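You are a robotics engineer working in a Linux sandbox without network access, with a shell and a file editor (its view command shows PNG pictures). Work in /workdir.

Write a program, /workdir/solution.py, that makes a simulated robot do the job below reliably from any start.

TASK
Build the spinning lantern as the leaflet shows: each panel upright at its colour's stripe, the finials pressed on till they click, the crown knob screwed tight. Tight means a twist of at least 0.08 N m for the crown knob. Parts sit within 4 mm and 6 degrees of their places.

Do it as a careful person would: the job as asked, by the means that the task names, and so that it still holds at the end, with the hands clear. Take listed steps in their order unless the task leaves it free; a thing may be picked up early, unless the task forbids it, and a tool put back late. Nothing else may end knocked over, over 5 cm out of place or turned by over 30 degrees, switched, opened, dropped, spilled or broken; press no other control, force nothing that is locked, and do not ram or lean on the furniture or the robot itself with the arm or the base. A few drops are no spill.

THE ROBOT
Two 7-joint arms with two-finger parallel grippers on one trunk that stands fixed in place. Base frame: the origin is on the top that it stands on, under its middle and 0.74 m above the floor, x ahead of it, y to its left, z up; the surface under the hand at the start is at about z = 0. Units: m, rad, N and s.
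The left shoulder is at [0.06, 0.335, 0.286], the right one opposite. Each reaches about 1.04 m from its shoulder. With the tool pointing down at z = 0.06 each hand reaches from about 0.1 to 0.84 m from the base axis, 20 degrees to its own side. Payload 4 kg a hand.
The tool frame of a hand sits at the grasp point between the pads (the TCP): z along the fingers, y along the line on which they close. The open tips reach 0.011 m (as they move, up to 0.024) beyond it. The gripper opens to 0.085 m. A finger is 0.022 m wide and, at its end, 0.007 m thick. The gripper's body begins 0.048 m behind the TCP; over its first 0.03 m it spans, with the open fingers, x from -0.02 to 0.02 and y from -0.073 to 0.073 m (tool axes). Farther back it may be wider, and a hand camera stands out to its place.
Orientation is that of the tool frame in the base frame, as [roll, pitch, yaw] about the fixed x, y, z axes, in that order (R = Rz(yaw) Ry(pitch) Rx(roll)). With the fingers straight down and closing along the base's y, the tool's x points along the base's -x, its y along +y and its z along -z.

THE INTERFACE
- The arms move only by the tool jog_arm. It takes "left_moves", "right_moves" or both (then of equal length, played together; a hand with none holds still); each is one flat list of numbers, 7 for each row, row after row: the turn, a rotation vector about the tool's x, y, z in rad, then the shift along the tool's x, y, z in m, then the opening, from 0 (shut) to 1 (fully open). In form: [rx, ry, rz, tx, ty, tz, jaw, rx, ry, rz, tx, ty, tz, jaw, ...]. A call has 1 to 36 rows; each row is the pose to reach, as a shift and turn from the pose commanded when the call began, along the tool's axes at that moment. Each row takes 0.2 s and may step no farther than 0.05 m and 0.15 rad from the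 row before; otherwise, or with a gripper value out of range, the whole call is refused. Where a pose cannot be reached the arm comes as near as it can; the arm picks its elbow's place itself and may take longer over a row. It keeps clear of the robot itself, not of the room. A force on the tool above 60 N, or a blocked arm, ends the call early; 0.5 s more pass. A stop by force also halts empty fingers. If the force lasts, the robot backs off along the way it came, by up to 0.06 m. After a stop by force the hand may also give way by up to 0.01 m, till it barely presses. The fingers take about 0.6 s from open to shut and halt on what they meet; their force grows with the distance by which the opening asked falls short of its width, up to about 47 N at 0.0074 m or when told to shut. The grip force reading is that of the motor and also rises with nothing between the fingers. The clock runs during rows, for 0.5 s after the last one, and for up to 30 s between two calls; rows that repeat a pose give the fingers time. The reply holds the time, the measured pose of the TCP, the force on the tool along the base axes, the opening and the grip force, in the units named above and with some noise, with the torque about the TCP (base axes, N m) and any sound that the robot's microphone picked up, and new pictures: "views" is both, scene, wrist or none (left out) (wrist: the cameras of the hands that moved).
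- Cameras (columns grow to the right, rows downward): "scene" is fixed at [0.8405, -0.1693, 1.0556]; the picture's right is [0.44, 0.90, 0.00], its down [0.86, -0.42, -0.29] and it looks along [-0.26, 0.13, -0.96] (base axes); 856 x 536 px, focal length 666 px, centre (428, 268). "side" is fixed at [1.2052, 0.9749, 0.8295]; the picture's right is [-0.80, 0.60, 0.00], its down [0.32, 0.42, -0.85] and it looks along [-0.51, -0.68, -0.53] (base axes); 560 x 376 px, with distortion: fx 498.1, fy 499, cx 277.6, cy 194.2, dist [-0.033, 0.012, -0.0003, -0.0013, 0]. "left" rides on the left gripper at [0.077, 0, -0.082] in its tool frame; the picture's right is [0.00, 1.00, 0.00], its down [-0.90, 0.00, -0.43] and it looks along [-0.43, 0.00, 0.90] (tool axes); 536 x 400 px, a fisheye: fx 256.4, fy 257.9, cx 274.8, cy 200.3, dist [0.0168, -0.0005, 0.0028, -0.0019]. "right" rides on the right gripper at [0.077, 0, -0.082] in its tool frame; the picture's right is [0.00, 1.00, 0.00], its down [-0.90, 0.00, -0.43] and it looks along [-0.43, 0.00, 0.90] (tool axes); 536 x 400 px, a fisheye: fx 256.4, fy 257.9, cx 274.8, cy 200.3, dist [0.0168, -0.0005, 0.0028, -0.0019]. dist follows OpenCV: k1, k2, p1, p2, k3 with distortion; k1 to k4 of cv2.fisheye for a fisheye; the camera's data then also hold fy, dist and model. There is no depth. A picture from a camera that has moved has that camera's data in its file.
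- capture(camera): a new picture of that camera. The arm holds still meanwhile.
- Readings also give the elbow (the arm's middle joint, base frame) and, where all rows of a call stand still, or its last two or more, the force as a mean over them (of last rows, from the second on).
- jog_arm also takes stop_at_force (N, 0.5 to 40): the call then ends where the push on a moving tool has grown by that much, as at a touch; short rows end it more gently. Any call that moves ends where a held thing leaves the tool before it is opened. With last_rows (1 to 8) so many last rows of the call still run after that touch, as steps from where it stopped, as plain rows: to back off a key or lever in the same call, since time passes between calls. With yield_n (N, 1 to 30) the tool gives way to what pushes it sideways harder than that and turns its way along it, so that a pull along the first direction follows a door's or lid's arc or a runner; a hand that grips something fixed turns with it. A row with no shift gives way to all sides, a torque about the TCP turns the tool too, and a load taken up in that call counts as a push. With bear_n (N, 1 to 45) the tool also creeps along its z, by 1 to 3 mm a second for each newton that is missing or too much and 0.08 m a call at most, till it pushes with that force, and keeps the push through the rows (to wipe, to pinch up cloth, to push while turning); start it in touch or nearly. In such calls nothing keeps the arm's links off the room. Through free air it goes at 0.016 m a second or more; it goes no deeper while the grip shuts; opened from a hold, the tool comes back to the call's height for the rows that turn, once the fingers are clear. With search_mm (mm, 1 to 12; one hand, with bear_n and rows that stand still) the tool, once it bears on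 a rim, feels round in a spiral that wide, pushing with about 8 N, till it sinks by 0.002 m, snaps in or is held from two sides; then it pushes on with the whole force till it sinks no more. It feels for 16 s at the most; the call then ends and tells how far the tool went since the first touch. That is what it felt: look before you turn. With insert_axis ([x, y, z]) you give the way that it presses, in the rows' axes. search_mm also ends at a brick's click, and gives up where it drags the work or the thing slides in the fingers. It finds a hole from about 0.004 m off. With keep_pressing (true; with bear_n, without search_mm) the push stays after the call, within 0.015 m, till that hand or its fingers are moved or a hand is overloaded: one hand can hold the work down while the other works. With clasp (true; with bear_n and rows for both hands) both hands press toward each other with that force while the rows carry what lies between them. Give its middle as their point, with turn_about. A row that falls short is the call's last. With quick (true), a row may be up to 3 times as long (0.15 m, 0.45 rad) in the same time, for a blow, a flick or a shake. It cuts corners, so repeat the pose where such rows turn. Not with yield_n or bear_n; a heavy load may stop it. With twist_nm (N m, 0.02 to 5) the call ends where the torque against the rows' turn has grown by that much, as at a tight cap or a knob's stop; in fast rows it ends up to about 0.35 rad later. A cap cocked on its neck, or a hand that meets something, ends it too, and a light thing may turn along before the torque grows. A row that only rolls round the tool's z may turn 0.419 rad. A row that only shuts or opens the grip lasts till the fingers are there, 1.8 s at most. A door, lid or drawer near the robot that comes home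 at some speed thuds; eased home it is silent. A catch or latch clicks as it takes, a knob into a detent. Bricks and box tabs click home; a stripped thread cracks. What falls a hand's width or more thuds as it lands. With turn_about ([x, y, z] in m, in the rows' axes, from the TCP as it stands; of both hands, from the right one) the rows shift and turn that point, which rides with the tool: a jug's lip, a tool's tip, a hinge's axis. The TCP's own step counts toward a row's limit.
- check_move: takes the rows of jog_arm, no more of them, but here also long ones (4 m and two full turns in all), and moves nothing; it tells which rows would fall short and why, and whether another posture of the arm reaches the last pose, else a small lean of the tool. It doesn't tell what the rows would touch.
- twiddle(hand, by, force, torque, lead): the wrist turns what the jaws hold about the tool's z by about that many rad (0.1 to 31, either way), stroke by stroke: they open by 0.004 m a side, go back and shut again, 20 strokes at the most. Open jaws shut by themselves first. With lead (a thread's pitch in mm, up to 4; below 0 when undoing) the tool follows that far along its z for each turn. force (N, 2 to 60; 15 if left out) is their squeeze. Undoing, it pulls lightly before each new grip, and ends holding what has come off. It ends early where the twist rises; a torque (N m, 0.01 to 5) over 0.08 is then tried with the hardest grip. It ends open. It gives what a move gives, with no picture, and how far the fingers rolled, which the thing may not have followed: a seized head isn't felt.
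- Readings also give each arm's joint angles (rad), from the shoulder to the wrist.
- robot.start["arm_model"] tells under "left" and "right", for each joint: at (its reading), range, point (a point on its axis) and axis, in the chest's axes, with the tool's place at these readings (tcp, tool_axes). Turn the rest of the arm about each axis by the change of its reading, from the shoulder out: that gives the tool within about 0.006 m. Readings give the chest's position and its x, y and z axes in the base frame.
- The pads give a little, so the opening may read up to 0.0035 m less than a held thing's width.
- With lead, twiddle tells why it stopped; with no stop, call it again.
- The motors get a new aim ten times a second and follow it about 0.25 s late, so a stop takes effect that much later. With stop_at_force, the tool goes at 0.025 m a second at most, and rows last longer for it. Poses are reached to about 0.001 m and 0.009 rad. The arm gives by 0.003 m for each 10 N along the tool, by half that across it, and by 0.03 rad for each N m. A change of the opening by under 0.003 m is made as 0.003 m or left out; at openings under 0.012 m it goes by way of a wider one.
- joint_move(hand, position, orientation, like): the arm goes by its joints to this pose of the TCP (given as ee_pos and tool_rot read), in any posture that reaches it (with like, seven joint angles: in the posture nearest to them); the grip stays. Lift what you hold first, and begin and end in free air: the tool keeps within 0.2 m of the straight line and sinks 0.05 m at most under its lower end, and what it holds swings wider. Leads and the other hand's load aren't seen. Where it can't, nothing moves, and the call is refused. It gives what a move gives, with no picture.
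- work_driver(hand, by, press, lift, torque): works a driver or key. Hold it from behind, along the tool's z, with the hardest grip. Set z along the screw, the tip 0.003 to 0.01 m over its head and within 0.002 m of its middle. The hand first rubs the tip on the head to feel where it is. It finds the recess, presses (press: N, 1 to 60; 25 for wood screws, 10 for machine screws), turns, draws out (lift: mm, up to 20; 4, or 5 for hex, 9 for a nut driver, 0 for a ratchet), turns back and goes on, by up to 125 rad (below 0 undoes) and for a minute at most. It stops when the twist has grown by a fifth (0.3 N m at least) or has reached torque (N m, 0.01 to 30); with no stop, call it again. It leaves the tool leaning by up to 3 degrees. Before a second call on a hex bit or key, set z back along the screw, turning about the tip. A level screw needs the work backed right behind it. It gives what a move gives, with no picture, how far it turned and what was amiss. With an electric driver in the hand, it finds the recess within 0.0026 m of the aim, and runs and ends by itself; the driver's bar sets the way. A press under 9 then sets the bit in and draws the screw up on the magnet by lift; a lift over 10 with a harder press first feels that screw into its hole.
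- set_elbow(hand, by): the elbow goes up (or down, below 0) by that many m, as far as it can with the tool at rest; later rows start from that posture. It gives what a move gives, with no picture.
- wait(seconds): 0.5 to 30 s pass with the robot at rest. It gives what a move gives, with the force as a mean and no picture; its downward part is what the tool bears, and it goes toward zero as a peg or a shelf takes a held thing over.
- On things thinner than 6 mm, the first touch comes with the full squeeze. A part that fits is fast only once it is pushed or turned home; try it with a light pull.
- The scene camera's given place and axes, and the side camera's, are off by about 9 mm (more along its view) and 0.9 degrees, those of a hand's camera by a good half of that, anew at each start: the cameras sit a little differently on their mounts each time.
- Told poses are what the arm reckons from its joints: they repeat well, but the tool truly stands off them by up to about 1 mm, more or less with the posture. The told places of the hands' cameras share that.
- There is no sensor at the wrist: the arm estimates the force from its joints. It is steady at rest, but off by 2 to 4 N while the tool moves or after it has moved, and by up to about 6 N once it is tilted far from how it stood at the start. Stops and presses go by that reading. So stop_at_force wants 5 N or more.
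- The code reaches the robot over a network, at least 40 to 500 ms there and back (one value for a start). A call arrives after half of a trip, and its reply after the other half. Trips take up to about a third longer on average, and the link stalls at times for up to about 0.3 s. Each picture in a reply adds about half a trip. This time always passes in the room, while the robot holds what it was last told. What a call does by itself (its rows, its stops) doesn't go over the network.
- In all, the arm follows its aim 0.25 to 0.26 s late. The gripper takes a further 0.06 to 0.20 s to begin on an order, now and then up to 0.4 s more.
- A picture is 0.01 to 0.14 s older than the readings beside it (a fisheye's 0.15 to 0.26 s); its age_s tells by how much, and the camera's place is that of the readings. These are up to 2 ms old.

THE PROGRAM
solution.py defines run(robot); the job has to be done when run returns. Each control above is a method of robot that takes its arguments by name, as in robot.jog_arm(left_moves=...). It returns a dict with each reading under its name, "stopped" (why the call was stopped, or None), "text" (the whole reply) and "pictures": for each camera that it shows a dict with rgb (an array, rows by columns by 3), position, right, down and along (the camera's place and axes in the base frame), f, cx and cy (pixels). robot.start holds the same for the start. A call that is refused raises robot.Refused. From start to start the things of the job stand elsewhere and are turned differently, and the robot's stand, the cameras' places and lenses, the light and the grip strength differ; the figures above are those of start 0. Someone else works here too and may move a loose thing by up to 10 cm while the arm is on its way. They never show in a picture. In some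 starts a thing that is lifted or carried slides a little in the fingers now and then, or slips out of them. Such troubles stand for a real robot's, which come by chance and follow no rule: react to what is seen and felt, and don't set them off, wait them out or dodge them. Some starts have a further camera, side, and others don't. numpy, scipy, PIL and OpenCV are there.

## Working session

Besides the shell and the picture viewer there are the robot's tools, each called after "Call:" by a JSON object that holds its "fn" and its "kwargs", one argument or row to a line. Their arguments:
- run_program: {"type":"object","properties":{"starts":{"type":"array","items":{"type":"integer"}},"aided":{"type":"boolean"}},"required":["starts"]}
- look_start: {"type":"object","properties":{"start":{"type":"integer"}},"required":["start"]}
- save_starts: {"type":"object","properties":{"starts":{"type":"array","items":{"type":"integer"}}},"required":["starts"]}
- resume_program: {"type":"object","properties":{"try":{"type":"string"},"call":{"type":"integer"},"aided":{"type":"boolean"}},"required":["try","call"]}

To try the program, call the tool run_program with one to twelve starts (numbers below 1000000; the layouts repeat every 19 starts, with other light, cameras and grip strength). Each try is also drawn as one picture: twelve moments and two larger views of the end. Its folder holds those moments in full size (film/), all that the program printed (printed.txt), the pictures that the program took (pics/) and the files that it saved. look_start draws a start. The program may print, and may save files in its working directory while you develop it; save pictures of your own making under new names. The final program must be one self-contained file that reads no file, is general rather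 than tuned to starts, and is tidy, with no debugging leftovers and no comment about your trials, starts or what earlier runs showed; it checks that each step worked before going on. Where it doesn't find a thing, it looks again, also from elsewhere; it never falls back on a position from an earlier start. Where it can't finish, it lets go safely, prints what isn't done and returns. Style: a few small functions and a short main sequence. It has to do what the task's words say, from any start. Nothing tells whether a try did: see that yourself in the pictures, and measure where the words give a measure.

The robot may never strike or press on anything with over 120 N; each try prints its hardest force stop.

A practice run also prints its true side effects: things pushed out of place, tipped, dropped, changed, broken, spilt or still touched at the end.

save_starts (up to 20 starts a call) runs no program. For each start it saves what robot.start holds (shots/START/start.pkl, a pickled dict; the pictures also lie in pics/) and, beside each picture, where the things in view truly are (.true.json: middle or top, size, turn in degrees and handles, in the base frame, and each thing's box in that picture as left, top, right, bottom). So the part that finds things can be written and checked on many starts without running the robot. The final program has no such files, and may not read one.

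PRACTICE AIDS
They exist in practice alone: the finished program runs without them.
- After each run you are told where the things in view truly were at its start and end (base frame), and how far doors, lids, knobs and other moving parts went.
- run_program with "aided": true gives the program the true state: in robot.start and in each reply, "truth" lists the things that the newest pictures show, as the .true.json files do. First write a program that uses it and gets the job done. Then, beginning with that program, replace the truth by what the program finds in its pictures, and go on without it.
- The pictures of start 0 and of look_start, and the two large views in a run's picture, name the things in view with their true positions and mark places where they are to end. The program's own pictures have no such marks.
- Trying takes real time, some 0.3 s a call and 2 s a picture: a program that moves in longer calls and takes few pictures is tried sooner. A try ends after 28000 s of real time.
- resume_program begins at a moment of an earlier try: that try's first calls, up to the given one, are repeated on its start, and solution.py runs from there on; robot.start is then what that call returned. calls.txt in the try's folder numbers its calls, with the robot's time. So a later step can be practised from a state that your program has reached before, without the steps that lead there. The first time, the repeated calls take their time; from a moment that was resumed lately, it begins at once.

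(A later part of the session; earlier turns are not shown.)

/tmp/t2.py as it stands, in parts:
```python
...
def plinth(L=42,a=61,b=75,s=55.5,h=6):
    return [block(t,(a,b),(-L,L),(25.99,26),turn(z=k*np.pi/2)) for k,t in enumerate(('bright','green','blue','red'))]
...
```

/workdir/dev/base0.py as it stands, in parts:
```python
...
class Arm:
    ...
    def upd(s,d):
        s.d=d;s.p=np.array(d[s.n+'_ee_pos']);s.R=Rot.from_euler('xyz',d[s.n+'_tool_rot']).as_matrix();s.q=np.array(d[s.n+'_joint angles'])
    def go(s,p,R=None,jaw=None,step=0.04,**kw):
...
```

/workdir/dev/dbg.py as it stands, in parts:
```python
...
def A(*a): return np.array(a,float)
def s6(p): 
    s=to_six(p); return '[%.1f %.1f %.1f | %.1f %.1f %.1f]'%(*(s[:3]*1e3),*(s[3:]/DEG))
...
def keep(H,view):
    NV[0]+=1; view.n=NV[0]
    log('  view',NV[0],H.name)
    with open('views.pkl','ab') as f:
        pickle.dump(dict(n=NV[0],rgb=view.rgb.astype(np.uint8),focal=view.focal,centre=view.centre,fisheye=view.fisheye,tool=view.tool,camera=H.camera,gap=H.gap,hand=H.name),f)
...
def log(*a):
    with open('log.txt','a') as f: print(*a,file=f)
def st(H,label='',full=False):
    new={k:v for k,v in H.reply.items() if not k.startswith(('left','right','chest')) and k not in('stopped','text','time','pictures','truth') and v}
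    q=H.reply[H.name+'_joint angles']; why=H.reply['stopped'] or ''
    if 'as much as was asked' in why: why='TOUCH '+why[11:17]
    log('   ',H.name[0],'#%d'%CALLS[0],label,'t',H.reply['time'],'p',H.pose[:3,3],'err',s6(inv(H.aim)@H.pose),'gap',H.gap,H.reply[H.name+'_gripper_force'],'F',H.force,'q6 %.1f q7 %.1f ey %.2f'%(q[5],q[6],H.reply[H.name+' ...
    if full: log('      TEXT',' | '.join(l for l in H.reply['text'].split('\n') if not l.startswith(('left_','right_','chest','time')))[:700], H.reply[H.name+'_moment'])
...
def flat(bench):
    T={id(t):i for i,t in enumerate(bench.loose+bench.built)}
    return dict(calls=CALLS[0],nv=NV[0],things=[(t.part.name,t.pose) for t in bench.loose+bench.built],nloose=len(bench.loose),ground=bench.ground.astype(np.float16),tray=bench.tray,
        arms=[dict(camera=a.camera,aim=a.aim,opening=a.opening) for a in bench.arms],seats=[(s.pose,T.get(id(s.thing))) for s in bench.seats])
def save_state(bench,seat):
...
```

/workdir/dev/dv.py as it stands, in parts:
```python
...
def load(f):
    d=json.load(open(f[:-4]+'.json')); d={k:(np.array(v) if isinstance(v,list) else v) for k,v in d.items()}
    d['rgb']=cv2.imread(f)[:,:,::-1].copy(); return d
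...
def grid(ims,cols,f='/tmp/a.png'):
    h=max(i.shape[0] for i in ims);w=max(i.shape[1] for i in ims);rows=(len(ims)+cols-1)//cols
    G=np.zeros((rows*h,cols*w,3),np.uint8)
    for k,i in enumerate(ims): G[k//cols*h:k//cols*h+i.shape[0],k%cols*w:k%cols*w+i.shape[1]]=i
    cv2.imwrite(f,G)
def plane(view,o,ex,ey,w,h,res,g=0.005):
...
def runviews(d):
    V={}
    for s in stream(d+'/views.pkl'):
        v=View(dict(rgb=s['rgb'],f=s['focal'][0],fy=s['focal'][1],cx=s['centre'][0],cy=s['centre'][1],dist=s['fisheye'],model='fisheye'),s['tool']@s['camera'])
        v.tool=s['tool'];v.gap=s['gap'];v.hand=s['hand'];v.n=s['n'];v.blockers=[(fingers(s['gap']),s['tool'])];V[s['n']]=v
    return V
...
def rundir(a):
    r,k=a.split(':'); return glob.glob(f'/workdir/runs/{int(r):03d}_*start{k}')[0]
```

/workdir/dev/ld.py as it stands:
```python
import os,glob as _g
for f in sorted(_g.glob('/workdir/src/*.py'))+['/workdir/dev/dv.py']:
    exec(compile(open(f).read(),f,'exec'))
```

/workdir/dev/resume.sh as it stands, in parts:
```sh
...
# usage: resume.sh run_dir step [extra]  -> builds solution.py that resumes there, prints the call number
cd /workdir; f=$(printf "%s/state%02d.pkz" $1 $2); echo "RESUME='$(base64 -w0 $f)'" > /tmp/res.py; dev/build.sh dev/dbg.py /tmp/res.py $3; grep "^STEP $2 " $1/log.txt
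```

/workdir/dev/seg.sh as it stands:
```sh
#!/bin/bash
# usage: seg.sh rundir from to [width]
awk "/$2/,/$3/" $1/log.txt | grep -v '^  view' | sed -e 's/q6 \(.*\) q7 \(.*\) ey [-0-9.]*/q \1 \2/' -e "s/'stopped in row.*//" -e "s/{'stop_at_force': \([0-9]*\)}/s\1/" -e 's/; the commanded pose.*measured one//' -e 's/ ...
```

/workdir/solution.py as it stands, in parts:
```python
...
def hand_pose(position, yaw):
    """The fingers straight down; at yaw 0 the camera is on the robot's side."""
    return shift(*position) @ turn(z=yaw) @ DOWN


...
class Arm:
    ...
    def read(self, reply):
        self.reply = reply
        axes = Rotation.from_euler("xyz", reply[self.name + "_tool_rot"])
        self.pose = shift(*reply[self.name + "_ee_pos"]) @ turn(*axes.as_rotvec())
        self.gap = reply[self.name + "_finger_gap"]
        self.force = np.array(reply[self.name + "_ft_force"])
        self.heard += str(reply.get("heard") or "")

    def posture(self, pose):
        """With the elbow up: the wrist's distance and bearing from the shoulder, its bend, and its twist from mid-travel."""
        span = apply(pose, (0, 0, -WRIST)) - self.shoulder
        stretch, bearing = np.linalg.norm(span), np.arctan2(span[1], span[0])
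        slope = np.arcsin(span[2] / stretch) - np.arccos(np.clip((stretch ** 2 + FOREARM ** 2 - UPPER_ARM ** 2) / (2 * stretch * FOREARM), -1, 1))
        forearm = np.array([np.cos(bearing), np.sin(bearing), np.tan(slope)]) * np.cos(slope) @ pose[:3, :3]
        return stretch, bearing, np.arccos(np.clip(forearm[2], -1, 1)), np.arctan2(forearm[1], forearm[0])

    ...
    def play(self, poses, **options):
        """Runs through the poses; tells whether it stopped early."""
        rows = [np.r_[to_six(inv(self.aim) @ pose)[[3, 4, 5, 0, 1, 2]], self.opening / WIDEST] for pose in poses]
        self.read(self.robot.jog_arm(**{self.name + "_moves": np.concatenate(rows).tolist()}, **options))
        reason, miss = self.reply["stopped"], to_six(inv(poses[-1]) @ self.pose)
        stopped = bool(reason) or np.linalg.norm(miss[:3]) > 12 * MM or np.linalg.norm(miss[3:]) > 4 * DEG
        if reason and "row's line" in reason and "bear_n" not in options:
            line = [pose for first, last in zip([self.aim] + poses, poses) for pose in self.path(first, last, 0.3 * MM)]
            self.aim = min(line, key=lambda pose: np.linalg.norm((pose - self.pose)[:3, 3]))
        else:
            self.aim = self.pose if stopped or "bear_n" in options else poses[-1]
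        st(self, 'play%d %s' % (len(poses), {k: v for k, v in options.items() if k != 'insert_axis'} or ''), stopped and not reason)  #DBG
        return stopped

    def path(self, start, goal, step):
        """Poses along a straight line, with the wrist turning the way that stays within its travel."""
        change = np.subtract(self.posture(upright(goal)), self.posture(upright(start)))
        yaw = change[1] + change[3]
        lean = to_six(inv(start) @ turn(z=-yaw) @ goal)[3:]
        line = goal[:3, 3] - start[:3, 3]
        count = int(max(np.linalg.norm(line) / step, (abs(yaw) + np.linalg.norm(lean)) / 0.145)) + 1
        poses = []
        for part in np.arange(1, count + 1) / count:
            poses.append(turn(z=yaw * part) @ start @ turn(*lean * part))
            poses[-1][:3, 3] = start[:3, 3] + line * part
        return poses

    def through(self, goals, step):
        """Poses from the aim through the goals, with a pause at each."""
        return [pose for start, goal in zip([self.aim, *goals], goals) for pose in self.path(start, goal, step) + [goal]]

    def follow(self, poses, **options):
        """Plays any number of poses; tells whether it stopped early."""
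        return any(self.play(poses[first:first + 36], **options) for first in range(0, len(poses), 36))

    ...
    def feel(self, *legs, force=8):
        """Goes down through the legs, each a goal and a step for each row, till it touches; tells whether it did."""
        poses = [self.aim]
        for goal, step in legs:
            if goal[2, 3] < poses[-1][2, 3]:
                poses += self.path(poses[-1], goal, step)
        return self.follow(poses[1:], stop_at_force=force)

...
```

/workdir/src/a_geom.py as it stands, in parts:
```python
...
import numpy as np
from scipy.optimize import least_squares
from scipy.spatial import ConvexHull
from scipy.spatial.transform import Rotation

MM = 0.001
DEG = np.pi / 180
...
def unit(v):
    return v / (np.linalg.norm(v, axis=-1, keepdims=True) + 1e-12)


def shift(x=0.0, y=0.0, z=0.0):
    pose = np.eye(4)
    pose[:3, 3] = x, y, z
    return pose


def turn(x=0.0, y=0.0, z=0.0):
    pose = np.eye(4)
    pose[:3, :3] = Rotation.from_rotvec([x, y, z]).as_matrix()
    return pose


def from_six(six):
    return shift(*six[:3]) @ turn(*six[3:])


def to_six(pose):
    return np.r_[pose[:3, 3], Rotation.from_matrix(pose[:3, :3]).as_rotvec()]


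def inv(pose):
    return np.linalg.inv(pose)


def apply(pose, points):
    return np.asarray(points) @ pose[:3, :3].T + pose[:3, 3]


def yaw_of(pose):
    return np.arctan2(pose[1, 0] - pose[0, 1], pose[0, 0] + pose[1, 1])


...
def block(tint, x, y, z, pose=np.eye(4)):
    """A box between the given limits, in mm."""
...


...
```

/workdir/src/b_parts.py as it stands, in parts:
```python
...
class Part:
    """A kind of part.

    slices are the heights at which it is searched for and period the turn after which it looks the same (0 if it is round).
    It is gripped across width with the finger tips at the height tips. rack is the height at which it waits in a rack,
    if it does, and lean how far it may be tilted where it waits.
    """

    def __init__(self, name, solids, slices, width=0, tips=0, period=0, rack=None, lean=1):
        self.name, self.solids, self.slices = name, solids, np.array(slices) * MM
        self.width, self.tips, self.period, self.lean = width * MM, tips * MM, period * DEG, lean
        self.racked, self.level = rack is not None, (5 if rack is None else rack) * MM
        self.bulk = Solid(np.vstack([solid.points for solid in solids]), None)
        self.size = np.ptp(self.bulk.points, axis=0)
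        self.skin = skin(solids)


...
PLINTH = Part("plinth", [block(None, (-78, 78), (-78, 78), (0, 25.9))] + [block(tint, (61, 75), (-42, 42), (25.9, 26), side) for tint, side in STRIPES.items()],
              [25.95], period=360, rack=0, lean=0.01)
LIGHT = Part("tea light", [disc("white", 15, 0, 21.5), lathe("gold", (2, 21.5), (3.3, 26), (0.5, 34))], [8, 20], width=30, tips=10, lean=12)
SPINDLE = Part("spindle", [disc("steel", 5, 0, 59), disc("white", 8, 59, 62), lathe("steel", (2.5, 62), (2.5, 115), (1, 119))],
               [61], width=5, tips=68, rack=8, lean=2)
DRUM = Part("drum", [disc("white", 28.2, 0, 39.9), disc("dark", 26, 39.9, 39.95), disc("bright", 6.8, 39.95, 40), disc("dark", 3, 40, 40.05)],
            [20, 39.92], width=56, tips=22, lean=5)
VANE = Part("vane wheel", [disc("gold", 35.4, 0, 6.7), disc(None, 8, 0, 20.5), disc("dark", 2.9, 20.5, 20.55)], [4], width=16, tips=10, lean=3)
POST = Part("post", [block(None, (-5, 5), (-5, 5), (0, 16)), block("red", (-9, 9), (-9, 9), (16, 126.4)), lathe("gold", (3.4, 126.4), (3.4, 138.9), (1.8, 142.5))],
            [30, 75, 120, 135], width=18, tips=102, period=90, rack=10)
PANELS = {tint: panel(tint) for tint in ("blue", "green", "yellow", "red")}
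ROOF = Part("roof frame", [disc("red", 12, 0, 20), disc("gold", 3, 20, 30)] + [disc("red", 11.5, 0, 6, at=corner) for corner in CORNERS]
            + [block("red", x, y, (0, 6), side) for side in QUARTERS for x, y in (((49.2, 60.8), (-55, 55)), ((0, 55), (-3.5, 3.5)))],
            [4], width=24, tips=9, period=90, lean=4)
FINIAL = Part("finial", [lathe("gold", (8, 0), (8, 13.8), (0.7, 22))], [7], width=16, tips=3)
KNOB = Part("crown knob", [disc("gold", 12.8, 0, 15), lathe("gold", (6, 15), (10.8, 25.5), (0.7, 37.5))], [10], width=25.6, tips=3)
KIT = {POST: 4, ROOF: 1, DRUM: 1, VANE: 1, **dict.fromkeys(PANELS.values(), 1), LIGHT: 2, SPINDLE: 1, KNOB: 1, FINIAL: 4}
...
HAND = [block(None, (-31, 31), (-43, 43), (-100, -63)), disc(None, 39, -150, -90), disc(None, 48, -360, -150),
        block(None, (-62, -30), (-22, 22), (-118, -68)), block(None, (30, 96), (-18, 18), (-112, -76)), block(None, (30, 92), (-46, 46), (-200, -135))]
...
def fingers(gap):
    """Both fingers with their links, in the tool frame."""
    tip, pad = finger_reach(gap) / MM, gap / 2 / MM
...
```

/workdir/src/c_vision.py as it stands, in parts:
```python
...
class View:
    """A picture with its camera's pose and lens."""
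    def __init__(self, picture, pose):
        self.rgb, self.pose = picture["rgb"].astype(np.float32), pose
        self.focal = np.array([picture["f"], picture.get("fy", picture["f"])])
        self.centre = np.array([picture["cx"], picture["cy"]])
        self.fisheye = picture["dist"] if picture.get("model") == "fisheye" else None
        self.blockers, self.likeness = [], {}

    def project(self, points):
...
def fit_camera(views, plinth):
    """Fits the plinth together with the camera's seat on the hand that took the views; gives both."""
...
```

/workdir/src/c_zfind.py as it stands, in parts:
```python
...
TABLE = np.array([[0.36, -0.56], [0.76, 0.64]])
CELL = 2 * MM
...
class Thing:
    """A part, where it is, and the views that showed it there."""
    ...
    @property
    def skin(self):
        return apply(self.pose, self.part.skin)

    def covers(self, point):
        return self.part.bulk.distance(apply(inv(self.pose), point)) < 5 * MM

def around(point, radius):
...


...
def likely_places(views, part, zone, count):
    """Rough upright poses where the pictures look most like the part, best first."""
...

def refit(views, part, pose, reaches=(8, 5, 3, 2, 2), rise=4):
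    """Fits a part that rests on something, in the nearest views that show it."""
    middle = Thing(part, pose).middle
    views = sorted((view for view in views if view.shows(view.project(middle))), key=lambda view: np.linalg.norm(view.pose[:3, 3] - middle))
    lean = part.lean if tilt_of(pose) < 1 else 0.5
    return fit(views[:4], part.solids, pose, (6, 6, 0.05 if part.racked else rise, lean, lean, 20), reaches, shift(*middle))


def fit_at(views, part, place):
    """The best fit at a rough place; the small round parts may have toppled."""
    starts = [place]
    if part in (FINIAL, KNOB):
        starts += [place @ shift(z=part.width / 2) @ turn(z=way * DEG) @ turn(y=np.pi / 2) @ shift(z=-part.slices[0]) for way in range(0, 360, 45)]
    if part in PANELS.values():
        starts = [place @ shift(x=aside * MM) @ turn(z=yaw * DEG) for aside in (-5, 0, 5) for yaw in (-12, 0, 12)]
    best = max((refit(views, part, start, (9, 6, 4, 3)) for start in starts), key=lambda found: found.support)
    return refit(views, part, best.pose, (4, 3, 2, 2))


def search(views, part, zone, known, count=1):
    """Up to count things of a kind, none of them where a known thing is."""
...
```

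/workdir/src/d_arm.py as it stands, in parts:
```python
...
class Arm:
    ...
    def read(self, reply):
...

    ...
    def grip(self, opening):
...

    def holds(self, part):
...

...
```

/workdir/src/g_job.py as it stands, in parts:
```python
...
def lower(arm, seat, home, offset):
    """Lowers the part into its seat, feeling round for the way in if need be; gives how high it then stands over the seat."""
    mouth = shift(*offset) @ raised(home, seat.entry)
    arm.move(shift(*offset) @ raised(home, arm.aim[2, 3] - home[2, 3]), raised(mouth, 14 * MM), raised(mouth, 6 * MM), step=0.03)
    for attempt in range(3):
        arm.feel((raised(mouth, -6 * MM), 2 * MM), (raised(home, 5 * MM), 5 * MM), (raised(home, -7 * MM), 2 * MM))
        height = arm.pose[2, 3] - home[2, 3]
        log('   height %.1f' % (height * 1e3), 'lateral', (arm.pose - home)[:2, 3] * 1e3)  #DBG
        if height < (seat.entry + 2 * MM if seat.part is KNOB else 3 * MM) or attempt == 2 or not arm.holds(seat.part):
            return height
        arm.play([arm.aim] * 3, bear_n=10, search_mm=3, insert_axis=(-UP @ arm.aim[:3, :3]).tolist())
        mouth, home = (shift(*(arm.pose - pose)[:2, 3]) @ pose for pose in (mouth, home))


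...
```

```bash
cd /workdir
python3 - <<'E'
import json,numpy as np
for k in range(19):
    T=json.load(open(f'shots/{k}/pics/000_scene.true.json'))['things']
    g=lambda n:[t for t in T if n in t['name']]
    print(k,'plinth',g('plinth')[0]['centre'][:2],'panels y %.3f..%.3f'%(min(t['centre'][1] for t in g('panel')),max(t['centre'][1] for t in g('panel'))),'posts y %.3f'%np.mean([t['centre'][1] for t in g('post')]),'lights',[(t['centre'][:2],t['tilt']) for t in g('light')],'fin',[(t['centre'][:2],t['tilt']) for t in g('fin')])
E
grep -h 'play1 ' runs/009_start{21,23,44}/log.txt | awk '{for(i=1;i<=NF;i++) if($i=="gap" && $(i+2)>3 && $(i+1)>0.025) printf "%s/%s ",$(i+1),$(i+2)}'; echo; dev/seg.sh runs/008_start31 '^STEP 17' '^END' 170 | head -24
```

```text
0 plinth [0.578, -0.002] panels y -0.325..-0.325 posts y 0.159 lights [([0.665, -0.22], 0), ([0.707, -0.144], 20)] fin [([0.641, 0.216], 0)]
1 plinth [0.541, 0.108] panels y -0.224..-0.220 posts y 0.270 lights [([0.444, -0.274], 27), ([0.669, -0.111], 0)] fin [([0.67, 0.33], 0)]
2 plinth [0.605, 0.013] panels y -0.325..-0.325 posts y 0.165 lights [([0.704, -0.327], 25), ([0.683, -0.226], 0)] fin [([0.653, 0.223], 0)]
3 plinth [0.555, 0.004] panels y -0.328..-0.317 posts y 0.170 lights [([0.678, -0.187], 0), ([0.705, -0.293], 24)] fin [([0.67, 0.23], 0)]
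4 plinth [0.502, 0.002] panels y -0.325..-0.325 posts y 0.162 lights [([0.681, -0.216], 0), ([0.693, -0.388], 0)] fin [([0.639, 0.234], 90)]
5 plinth [0.606, 0.013] panels y -0.325..-0.325 posts y 0.171 lights [([0.665, -0.22], 0), ([0.665, -0.158], 0)] fin [([0.635, 0.221], 90)]
6 plinth [0.556, 0.081] panels y -0.275..-0.275 posts y 0.220 lights [([0.704, -0.33], 25), ([0.567, -0.186], 0)] fin [([0.67, 0.28], 0)]
7 plinth [0.534, 0.061] panels y -0.274..-0.273 posts y 0.222 lights [([0.697, -0.208], 27), ([0.683, -0.116], 0)] fin [([0.66, 0.283], 0)]
8 plinth [0.513, 0.113] panels y -0.225..-0.225 posts y 0.270 lights [([0.678, -0.061], 0), ([0.69, -0.174], 0)] fin [([0.652, 0.332], 90)]
9 plinth [0.503, 0.075] panels y -0.225..-0.225 posts y 0.270 lights [([0.683, -0.069], 0), ([0.706, -0.256], 21)] fin [([0.663, 0.318], 90)]
10 plinth [0.552, 0.107] panels y -0.225..-0.225 posts y 0.270 lights [([0.712, -0.179], 16), ([0.665, -0.058], 0)] fin [([0.658, 0.335], 0)]
11 plinth [0.51, 0.009] panels y -0.325..-0.325 posts y 0.171 lights [([0.705, -0.267], 23), ([0.706, -0.137], 22)] fin [([0.624, 0.24], 89)]
12 plinth [0.555, 0.077] panels y -0.275..-0.275 posts y 0.216 lights [([0.705, -0.122], 24), ([0.712, -0.243], 16)] fin [([0.643, 0.258], 90)]
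13 plinth [0.568, 0.111] panels y -0.225..-0.225 posts y 0.270 lights [([0.704, -0.277], 24), ([0.705, -0.21], 24)] fin [([0.67, 0.33], 0)]
14 plinth [0.546, 0.014] panels y -0.320..-0.316 posts y 0.168 lights [([0.693, -0.232], 0), ([0.703, -0.17], 0)] fin [([0.664, 0.225], 0)]
15 plinth [0.57, 0.019] panels y -0.325..-0.316 posts y 0.168 lights [([0.695, -0.384], 21), ([0.67, -0.186], 0)] fin [([0.659, 0.224], 0)]
16 plinth [0.499, 0.002] panels y -0.318..-0.316 posts y 0.162 lights [([0.647, -0.403], 0), ([0.705, -0.23], 21)] fin [([0.656, 0.224], 90)]
17 plinth [0.498, -0.002] panels y -0.325..-0.325 posts y 0.164 lights [([0.693, -0.253], 0), ([0.675, -0.162], 0)] fin [([0.669, 0.214], 90)]
18 plinth [0.493, 0.022] panels y -0.325..-0.325 posts y 0.170 lights [([0.622, -0.217], 0), ([0.559, -0.233], 0)] fin [([0.67, 0.23], 0)]
0.0272/39.3 0.0556/15.9 0.0272/39.3 0.0556/16.1 0.0291/46.8 0.0288/46.2 0.0536/6.0 0.0291/46.8 0.0275/30.7 0.0553/14.3 0.0269/34.8 0.0553/13.4 
STEP 17 finial call 315 cpu 35 wall 1620
PICK finial left cost 2.96 grip [19.8 0.0 18.5 | -0.0 -112.0 -0.0] at [637.0 249.2 16.0 | -91.0 -52.1 -91.1] goal [611.9 306.9 10.5 | 14.1 -14.1 89.2]
l #316 play19  t 555.6 p [0.6465 0.2646 0.0795] err [0.2 0.4 1.3 | 0.2 -0.0 0.1] gap 0.0329 0.1 F [-0.1  0.2  0.8] q 1.4 -0.9  
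fit sight finial v72 sup 0.24/38 d [0.0 -0.8 -1.8 | -1.7 -0.0 0.0] at [635.4 248.0 16.0 | -92.2 -50.9 -92.2]
l #318 play13  t 559.0 p [0.5819 0.2072 0.1904] err [-0.1 0.5 -0.4 | -0.0 -0.1 0.2] gap 0.0329 0.1 F [ 1.6 -0.1  0.9] q 1.2 -0.2  
l #320 play4  t 560.8 p [0.5815 0.3077 0.1899] err [-0.5 -0.0 0.1 | -0.0 -0.1 0.1] gap 0.0329 0.2 F [ 1.9  1.9 -0.2] q 1.1 -0.1  
l #322 play4  t 562.4 p [0.6605 0.2577 0.19  ] err [0.5 -0.0 0.0 | 0.0 -0.2 0.1] gap 0.0329 0.1 F [0.5 1.  0.4] q 1.3 -0.1  
found finial [640.7 246.7 15.9 | -46.0 81.2 46.0] 0.82
PICK finial left cost 10.68 grip [19.1 0.0 21.1 | -0.0 -128.0 -0.0] at [640.7 246.7 16.0 | -91.4 -51.7 -91.4] goal [612.1 307.7 10.5 | -18.8 -10.9 -118.8]
l #324 play13  t 566.8 p [0.6516 0.2646 0.0802] err [-0.2 0.1 -0.0 | -0.2 -0.2 -0.1] gap 0.0329 0.1 F [0.7 0.4 1.6] q 1.7 -0.9  
fit sight finial v76 sup 0.49/39 d [-0.0 -0.3 1.7 | 1.4 0.0 -0.0] at [641.3 248.3 16.0 | -90.4 -52.7 -90.4]
l #326 play16  t 570.8 p [0.5857 0.2045 0.1901] err [-0.1 0.7 -0.1 | -0.1 0.1 0.0] gap 0.0329 0.1 F [1.4 0.4 0.9] q 1.2 -0.3  
l #328 play4  t 572.3 p [0.5849 0.3055 0.1902] err [-0.9 -0.3 -0.2 | -0.1 0.1 -0.1] gap 0.0329 0.1 F [ 1.9 -0.2  0.4] q 1.1 -0.1  
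l #330 play3  t 573.9 p [0.6596 0.2548 0.1897] err [-0.4 0.4 0.3 | -0.1 0.0 -0.0] gap 0.0329 0.1 F [1.  0.4 0.3] q 1.3 -0.1  
found finial [640.7 246.8 14.9 | -46.4 81.0 46.4] 0.81
PICK finial left cost 10.66 grip [19.1 0.0 21.1 | -0.0 -128.0 -0.0] at [640.7 246.8 16.0 | -91.0 -52.1 -91.0] goal [612.1 307.7 10.5 | -18.8 -10.9 -118.8]
l #332 play13  t 578.2 p [0.6518 0.2656 0.0798] err [0.7 0.1 -0.2 | -0.1 0.1 -0.2] gap 0.0329 0.0 F [1.4 1.4 2.4] q 1.7 -0.9  
fit sight finial v80 sup 0.50/39 d [-0.0 -1.0 2.4 | -2.9 0.0 -0.0] at [641.0 249.4 16.0 | -93.0 -50.2 -93.0]
fit both finial v80 sup 0.62/113 d [-0.0 -0.1 0.0 | -0.3 -0.0 -0.0] at [640.6 246.9 16.0 | -91.2 -52.0 -91.2]
l #334 play2  t 579.5 p [0.6512 0.2658 0.064 ] err [0.4 -0.5 -0.3 | 0.1 0.2 0.1] gap 0.0329 0.0 F [0.8 1.4 2. ] q 1.6 -0.8  
l #335 play6 s8 t 581.3 p [0.6522 0.2655 0.0386] err [-1.6 0.5 -3.3 | -0.3 0.1 0.3] gap 0.0329 0.0 F [1.1 1.6 7.4] q 1.6 -0.8  
l #336 play1  t 582.1 p [0.6522 0.2655 0.0385] err [-1.5 0.5 -3.2 | -0.3 0.1 0.3] gap 0.0329 0.0 F [1.  1.7 7.3] q 1.6 -0.8  
l #337 play3  t 583.3 p [0.6514 0.2654 0.0639] err [0.3 -0.2 -0.1 | 0.0 0.0 0.0] gap 0.0329 0.0 F [1.2 0.9 0.1] q 1.7 -0.8  
PICK finial left cost 10.67 grip [19.1 0.0 21.1 | -0.0 -128.0 -0.0] at [640.6 246.9 16.0 | -91.2 -52.0 -91.2] goal [612.1 307.7 10.5 | -18.8 -10.9 -118.8]
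```

```bash
cd /workdir; cat > /tmp/q.py <<'E'
exec(open('/workdir/dev/ld.py').read())
V=runviews(rundir('8:31')); ims=[]
for n in (73,75,76):
    v=V[n]; ims.append(plane(v,A(.64,.247,.016),A(0,1,0),A(-1,0,0),.05,.05,.0002,g=.01))
grid(ims,3)
E
python3 /tmp/q.py
```

```text
(no output)
```

View /tmp/a.png

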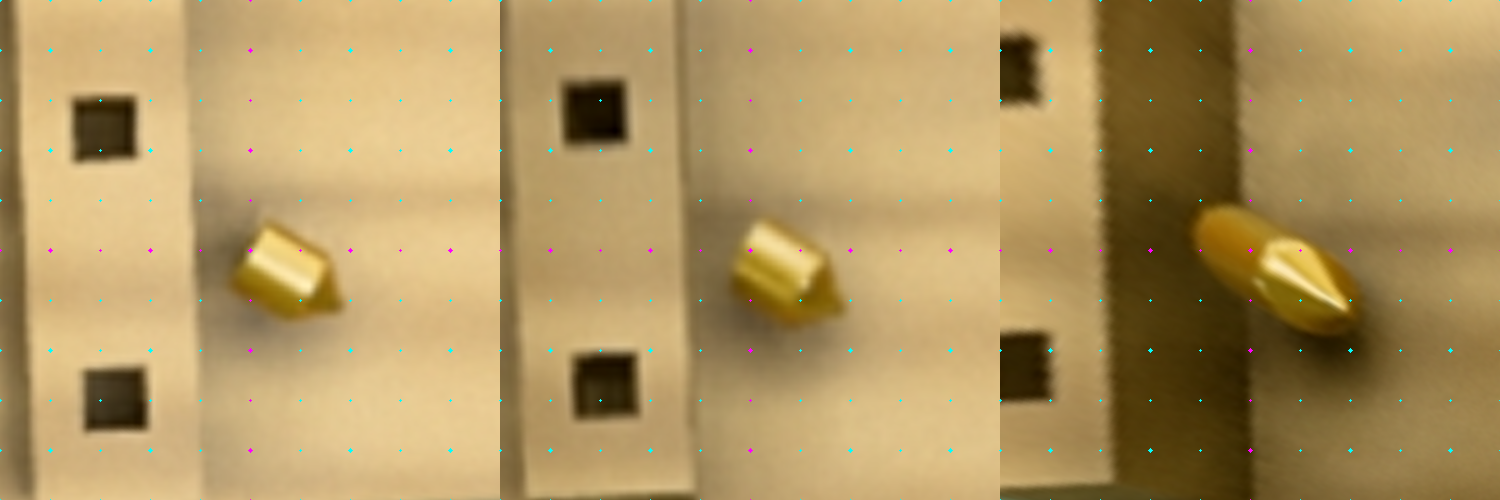

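```bash
cd /workdir; cp -r src dev/src_008
cat > src/d_arm.py <<'E'


# ---------------------------------------------------------------- arms

WIDEST = 0.085
DOWN = turn(y=np.pi)
MOUNT = shift(0.077, 0, -0.0815) @ turn(y=-25.5 * DEG) @ turn(z=np.pi / 2)
UPPER_ARM, FOREARM, WRIST = 0.421, 0.314, 0.31
HULL = skin(HAND + fingers(WIDEST), 25 * MM)


def hand_pose(position, yaw):
    """The fingers straight down; at yaw 0 the camera is on the robot's side."""
    return shift(*position) @ turn(z=yaw) @ DOWN


def upright(pose):
    return hand_pose(pose[:3, 3], yaw_of(pose @ DOWN))


def raised(pose, height):
    return shift(z=height) @ pose


def apart(hand, other):
    """How much room there is between two hands."""
    return cdist(apply(hand, HULL), apply(other, HULL)).min()


class Arm:
    """One arm with its gripper and camera. aim is the pose that it was last told, bound how far to the right its wrist may go."""

    def __init__(self, robot, name):
        self.robot, self.name = robot, name
        self.side = 1 if name == "left" else -1
        self.shoulder = np.array([0.06, 0.335 * self.side, 0.286])
        self.rest, self.bound = hand_pose((0.45, 0.37 * self.side, 0.34), np.pi), -0.4
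        self.camera, self.opening, self.load, self.heard = MOUNT, WIDEST, None, ""
        self.read(robot.start)
        self.aim = self.pose

    def read(self, reply):
        self.reply = reply
        axes = Rotation.from_euler("xyz", reply[self.name + "_tool_rot"])
        self.pose = shift(*reply[self.name + "_ee_pos"]) @ turn(*axes.as_rotvec())
        self.gap, self.squeeze = reply[self.name + "_finger_gap"], reply[self.name + "_gripper_force"]
        self.heard += str(reply.get("heard") or "")

    def posture(self, pose):
        """With the elbow up: the wrist's distance and bearing from the shoulder, its bend, and its twist from mid-travel."""
        span = apply(pose, (0, 0, -WRIST)) - self.shoulder
        stretch, bearing = np.linalg.norm(span), np.arctan2(span[1], span[0])
        slope = np.arcsin(span[2] / stretch) - np.arccos(np.clip((stretch ** 2 + FOREARM ** 2 - UPPER_ARM ** 2) / (2 * stretch * FOREARM), -1, 1))
        forearm = np.array([np.cos(bearing), np.sin(bearing), np.tan(slope)]) * np.cos(slope) @ pose[:3, :3]
        return stretch, bearing, np.arccos(np.clip(forearm[2], -1, 1)), np.arctan2(forearm[1], forearm[0])

    def strain(self, pose):
        """0 for an easy pose, 10 and more for one at the arm's limits or with the wrist out of bounds."""
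        stretch, _, bend, twist = self.posture(pose)
        return (np.interp(stretch, (0.35, 0.42, 0.66, 0.7, 0.722, 0.735, 0.9), (10, 0, 0, 0.3, 1.5, 10, 50))
                + np.interp(bend, (0.25, 0.5, 1.8, 1.95, 2.05), (10, 0, 0, 1, 10))
                + np.interp(abs(twist), (0, 1.6, 2.3, 2.55, 2.7), (0, 0.05, 0.25, 1, 10))
                + np.interp(self.bound - apply(pose, (0, 0, -WRIST))[1], (0, 0.04), (0, 10)))

    def play(self, poses, **options):
        """Runs through the poses; tells whether it stopped early."""
        rows = [np.r_[to_six(inv(self.aim) @ pose)[[3, 4, 5, 0, 1, 2]], self.opening / WIDEST] for pose in poses]
        self.read(self.robot.jog_arm(**{self.name + "_moves": np.concatenate(rows).tolist()}, **options))
        reason, miss = self.reply["stopped"], to_six(inv(poses[-1]) @ self.pose)
        stopped = bool(reason) or np.linalg.norm(miss[:3]) > 12 * MM or np.linalg.norm(miss[3:]) > 4 * DEG
        if reason and "row's line" in reason and "bear_n" not in options:
            line = [pose for first, last in zip([self.aim] + poses, poses) for pose in self.path(first, last, 0.3 * MM)]
            self.aim = min(line, key=lambda pose: np.linalg.norm((pose - self.pose)[:3, 3]))
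        else:
            self.aim = self.pose if stopped or "bear_n" in options else poses[-1]
        st(self, 'play%d %s' % (len(poses), {k: v for k, v in options.items() if k != 'insert_axis'} or ''), stopped and not reason)  #DBG
        return stopped

    def path(self, start, goal, step):
        """Poses along a straight line, with the wrist turning the way that stays within its travel."""
        change = np.subtract(self.posture(upright(goal)), self.posture(upright(start)))
        yaw = change[1] + change[3]
        lean = to_six(inv(start) @ turn(z=-yaw) @ goal)[3:]
        line = goal[:3, 3] - start[:3, 3]
        count = int(max(np.linalg.norm(line) / step, (abs(yaw) + np.linalg.norm(lean)) / 0.145)) + 1
        poses = []
        for part in np.arange(1, count + 1) / count:
            poses.append(turn(z=yaw * part) @ start @ turn(*lean * part))
            poses[-1][:3, 3] = start[:3, 3] + line * part
        return poses

    def through(self, goals, step):
        """Poses from the aim through the goals, with a pause at each."""
        return [pose for start, goal in zip([self.aim, *goals], goals) for pose in self.path(start, goal, step) + [goal]]

    def follow(self, poses, **options):
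        """Plays any number of poses; tells whether it stopped early."""
        return any(self.play(poses[first:first + 36], **options) for first in range(0, len(poses), 36))

    def move(self, *goals, step=0.045):
        """Goes through the goals in straight lines through free air, more gently with a load; tells whether it got there."""
        stopped = self.follow(self.through(goals, min(step, 0.025) if self.load else step))
        error = to_six(inv(self.aim) @ self.pose)
        self.aim = self.aim @ from_six(error * (1 if np.linalg.norm(error[:3]) > 1.5 * MM else 0.3))
        return not stopped

    def feel(self, *legs, force=8):
        """Goes down through the legs, each a goal and a step for each row, till it touches; tells whether it did."""
        poses = [self.aim]
        for goal, step in legs:
            if goal[2, 3] < poses[-1][2, 3]:
                poses += self.path(poses[-1], goal, step)
        return self.follow(poses[1:], stop_at_force=force)

    def grip(self, opening):
        self.opening = float(np.clip(opening, 0, WIDEST))
        self.play([self.aim])

    def holds(self, part):
        return self.squeeze > 3 and 0.5 * part.width < self.gap < part.width + 1.5 * MM

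    def snap(self):
        self.read(self.robot.capture(camera=self.name))
        view = View(self.reply["pictures"][self.name], self.pose @ self.camera)
        view.tool, view.hands = self.pose, [(fingers(self.gap), self.pose)]
        keep(self, view)  #DBG
        return view.behind([])
E
python3 - <<'E'
import re
def sub(f,a,b,n=1):
    s=open(f).read(); assert a in s,(f,a); open(f,'w').write(s.replace(a,b,n))
sub('src/a_geom.py','from scipy.optimize import least_squares\nfrom scipy.spatial import ConvexHull\n','from scipy.spatial import ConvexHull\nfrom scipy.spatial.distance import cdist\n')
sub('src/a_geom.py','at=at)\n\n\n\ndef skin','at=at)\n\n\ndef skin')
sub('src/b_parts.py','''    It is gripped across width with the finger tips at the height tips. rack is the height at which it waits in a rack,
    if it does, and lean how far it may be tilted where it waits.
''','''    It is gripped across width, with the finger tips at the height tips and told to close by squeeze more than that.
    rack is the height at which it waits in a rack, if it does, and lean how far it may be tilted where it waits.
''')
sub('src/b_parts.py','width=0, tips=0, period=0,','width=0, tips=0, squeeze=6, period=0,')
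sub('src/b_parts.py','''        self.width, self.tips, self.period, self.lean = width * MM, tips * MM, period * DEG, lean
''','''        self.width, self.tips, self.squeeze, self.period, self.lean = width * MM, tips * MM, squeeze * MM, period * DEG, lean
''')
sub('src/b_parts.py','width=30, tips=10, lean=12','width=30, tips=10, squeeze=4, lean=12')
sub('src/b_parts.py','width=56, tips=22, lean=5','width=56, tips=22, squeeze=4, lean=5')
sub('src/c_vision.py','''        self.blockers, self.likeness = [], {}
''','''        self.hands, self.blockers, self.likeness = [], [], {}

    def behind(self, things):
        """The view, with the hands and these things marked as hiding what is behind them."""
        self.blockers = self.hands + [(thing.part.solids, thing.pose) for thing in things]
        return self
''')
sub('src/c_zfind.py','''def refit(views, part, pose, reaches=(8, 5, 3, 2, 2), rise=4):''','''def refit(views, part, pose, reaches=(8, 5, 3, 2, 2), rise=4, twist=20):''')
sub('src/c_zfind.py','lean, lean, 20), reaches','lean, lean, twist), reaches')
sub('src/c_zfind.py','''    if part in PANELS.values():
        starts =''','''    if part is POST:
        starts = [place @ turn(z=yaw * DEG) for yaw in (0, 30, 60)]
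    if part in PANELS.values():
        starts =''')
sub('dev/dbg.py',"'F',H.force,","'F',np.array(H.reply[H.name+'_ft_force']),")
sub('dev/dbg.py',"opening=a.opening)","opening=a.opening,bound=a.bound)")
sub('dev/dv.py',"v.blockers=[(fingers(s['gap']),s['tool'])];V","v.hands=v.blockers=[(fingers(s['gap']),s['tool'])];V")
E
cat > src/e_bench.py <<'E'


# ---------------------------------------------------------------- the bench

FIELD = np.array([[0.1, -0.7], [0.9, 0.8]])
BOARD = 8 * MM
HAND_SKIN = skin(HAND, 9 * MM)
SLOT = [block(None, (-12, 12), (-38, 38), (0, 20))]
TRAY = [block(None, (-130, 130), (-15, 15), (0, 26)), block(None, (-130, 130), (15, 229), (0, 8))]
ON_TRAY = (POST, SPINDLE, ROOF, FINIAL, KNOB)
ROOM = 0.04  # between the two hands


class Trouble(Exception):
    """A step that can't be finished."""


def cells(points):
    return tuple(((points[:, :2].clip(*FIELD) - FIELD[0]) / CELL).round().astype(int).T)


def survey_poses(arm):
    near, far = (0.22, 0.44) if arm.side > 0 else (-0.12, -0.32)
    return [hand_pose((x, y, 0.22), np.pi) for x, y in ((0.64, near), (0.5, near), (0.5, far), (0.64, far))]


def half_table(arm):
    return TABLE.clip((0, -0.05), None) if arm.side > 0 else TABLE.clip(None, (1, 0.15))


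def rested(part, pose):
    """The pose, set down on the table or on a board if it is nearly there."""
    lowest = apply(pose, part.bulk.points)[:, 2].min()
    error = lowest - (BOARD if lowest > BOARD / 2 else 0)
    return pose if part.racked or abs(error) > 3 * MM else raised(pose, -error)


class Bench:
    """The arms and all that stands before them."""

    def __init__(self, robot):
        self.robot, self.arms = robot, [Arm(robot, "right"), Arm(robot, "left")]
        self.plinth, self.tray, self.loose, self.built = None, None, [], []
        # The leaflet leans back from the near edge of the work.
        x = np.arange(FIELD[0, 0], FIELD[1, 0] + CELL, CELL)
        self.ground = np.tile(np.interp(x, (0.27, 0.405), (0.28, 0))[:, None], cells(FIELD)[1][1] + 1).astype(np.float32)

    def other(self, arm):
        return self.arms[arm.side < 0]

    def near(self, thing):
        """The things that may hide a thing."""
        return [other for other in self.built[1:] + self.loose if other is not thing and np.linalg.norm(other.middle - thing.middle) < 0.17]

    def add_fixture(self, solids, pose):
        points = apply(pose, skin(solids, CELL / 2))
        np.maximum.at(self.ground, cells(points), points[:, 2])

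    def relief(self, margin, without=None):
        """The height of everything over each spot, widened by the margin. Till they are found, parts may stand anywhere."""
        heights = np.maximum(self.ground, 0 if self.built else 0.155)
        for thing in self.loose + self.built:
            if thing is not without:
                np.maximum.at(heights, cells(thing.skin), thing.skin[:, 2])
        size = 2 * round(margin / CELL) + 1
        return cv2.dilate(heights, cv2.getStructuringElement(cv2.MORPH_ELLIPSE, (size, size)))

    def way(self, arm, goal):
        """Corners up, across and down to the goal, or to as near over it as is safe, even for a load that has slid in the fingers.

        Half way the hand straightens and draws in if the direct way strains the arm."""
        relief = self.relief(14 * MM)
        body = np.vstack([HAND_SKIN, skin(fingers(arm.gap)), skin(fingers(arm.opening))])
        droop = np.zeros(len(body))
        if arm.load:
            part = arm.load.part
            body, droop = np.vstack([body, arm.load.skin]), np.r_[droop, np.full(len(part.skin), 0.8 * (part.size[2] - part.tips))]

        def safe_level(poses):
            return 14 * MM + max(pose[2, 3] + np.max(relief[cells(points)] + droop - points[:, 2]) for pose in poses for points in [apply(pose, body)])

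        goal = raised(goal, max(0, safe_level([goal]) - goal[2, 3]))
        direct = arm.path(arm.aim, goal, 0.015)
        middle = upright(direct[len(direct) // 2])
        inward = unit(arm.shoulder - middle[:3, 3]) * (1, 1, 0)
        ways = []
        for vias in ([], [middle], [shift(*inward * 0.05) @ middle]):
            level = safe_level([arm.aim] + arm.through([*vias, goal], 0.015))
            start, *others = [raised(pose, max(0, level - pose[2, 3])) for pose in (arm.aim, *vias, goal)]
            ways.append([start] * int(level > arm.aim[2, 3]) + others + [goal] * int(level > goal[2, 3]))
        return min(ways, key=lambda corners: max(0.8, *map(arm.strain, arm.through(corners, 0.03))) + 0.1 * len(corners))

    def travel(self, arm, goal):
        """Takes a hand to the goal; the other one first goes to rest if it is in the way."""
        other = self.other(arm)
        for attempt in range(3):
            corners = self.way(arm, goal)
            crowded = attempt or min(apart(pose, other.aim) for pose in arm.through(corners, 0.03)) < ROOM
            if crowded and goal is not arm.rest and not other.load:
                self.travel(other, other.rest)
            if arm.move(*corners) or (arm.load and not arm.holds(arm.load.part)):
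                return
            arm.move(raised(arm.aim, 0.02))
        raise Trouble(f"the {arm.name} arm's way is blocked")

    def park(self):
        for arm in self.arms:
            self.travel(arm, arm.rest)

    def look_from(self, arm, poses):
        views = []
        for pose in poses:
            self.travel(arm, pose)
            views.append(arm.snap())
        return views

    def calibrate(self, arm, seed):
        """Looks at the plinth from all round and at the arm's side of the table, and fits the plinth and the hand camera's seat.

        Gives the views, or none if the plinth is not near the seed."""
        ring = [hand_pose(seed[:3, 3] + (0, 0, height), yaw * DEG * arm.side) @ shift(x=-back)
                for yaw, height, back in ((25, 0.26, 0), (100, 0.22, 0.02), (265, 0.22, 0.02), (180, 0.2, 0.04))]
        views = self.look_from(arm, ring)
        starts = likely_places(views, PLINTH, around(seed[:3, 3], 0.14), 1)
        found = refit(views, PLINTH, starts[0], (14, 12, 8, 6)) if starts else None
        if not found or np.linalg.norm((found.pose - seed)[:2, 3]) > 0.03:
            return self.calibrate(arm, found.pose) if found and found.support > 0.15 else []
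        arm.move(raised(ring[-1], -0.09))
        views.append(arm.snap())
        arm.move(ring[-1])
        views += self.look_from(arm, survey_poses(arm))
        found, camera = fit_camera(views, found.pose)
        log('calibrated', arm.name, s6(found.pose), found.support, s6(inv(MOUNT) @ camera))  #DBG
        if found.support < 0.6:
            return []
        self.plinth, arm.camera = Thing(PLINTH, found.pose), camera
        return views

    def survey(self):
        """Finds the plinth and the loose parts."""
        self.park()
        picture = self.robot.capture(camera="scene")["pictures"]["scene"]
        camera = np.vstack([np.array([picture[key] for key in ("right", "down", "along", "position")]).T, (0, 0, 0, 1)])
        seeds, views = likely_places([View(picture, camera)], PLINTH, TABLE, 3), {}
        for arm in self.arms:
            views[arm] = next(filter(None, (self.calibrate(arm, seed) for seed in seeds)), None)
            if not views[arm]:
                raise Trouble("the plinth was not found")
            seeds = [self.plinth.pose] + seeds
        self.built = [self.plinth]
        for part in KIT:
            for arm in self.arms_for(part):
                self.note(part, views[arm], half_table(arm))
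        for part in (POST, *PANELS.values()):
            if self.missing(part):
                self.look_for(part)
        self.add_racks()

    def arms_for(self, part):
        return self.arms[::-1] if part in ON_TRAY else self.arms

    def add_racks(self):
        """The panels stand in slots, with a cabinet beyond them, and the posts squarely in a row along the edge of a tray."""
        for thing in self.loose:
            if thing.part in PANELS.values():
                self.add_fixture(SLOT, thing.pose)
                for arm in self.arms:
                    arm.bound = thing.pose[1, 3] - 0.18
        row = np.array([thing.pose[:2, 3] for thing in self.loose if thing.part in (POST, SPINDLE)])
        if len(row) > 2:
            along = np.linalg.svd(row - row.mean(0))[2][0]
            self.tray = shift(*(row.min(0) + row.max(0)) / 2) @ turn(z=np.arctan(along[1] / along[0]))
            self.add_fixture(TRAY, self.tray)
            for thing in self.loose:
                if thing.part is POST:
                    thing.pose = shift(*thing.pose[:3, 3]) @ turn(z=yaw_of(self.tray))

    def missing(self, part):
        return KIT[part] - sum(thing.part is part for thing in self.loose + self.built)

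    def note(self, part, views, zone):
        """Adds the missing parts of a kind that the views show in the zone, and gives them."""
        things = search(views, part, zone, self.loose + self.built, self.missing(part)) if self.missing(part) else []
        for thing in things:
            log('found', part.name, s6(thing.pose), round(thing.support, 2))  #DBG
            thing.pose = rested(part, thing.pose)
        self.loose += things
        return things

    def look_for(self, part, point=None):
        """Searches for missing parts of a kind, round a point, if there is one, and then all over the table; gives those it finds."""
        things = []
        if point is not None:
            spots = [np.r_[point[:2] + step, 0.19].clip((0.47, self.arms[0].bound + 0.05, 0), (0.66, 0.5, 1))
                     for step in ((-0.06, -0.05), (-0.06, 0.05), (0.02, 0))]
            views = self.look_from(self.arms[int(point[1] > self.plinth.pose[1, 3])], [hand_pose(spot, np.pi) for spot in spots])
            things = self.note(part, views, around(point, 0.15).clip(*TABLE))
        for arm in self.arms_for(part):
            things = things or self.note(part, self.look_from(arm, survey_poses(arm)), half_table(arm))
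        return things
E
```

```text
(no output)
```

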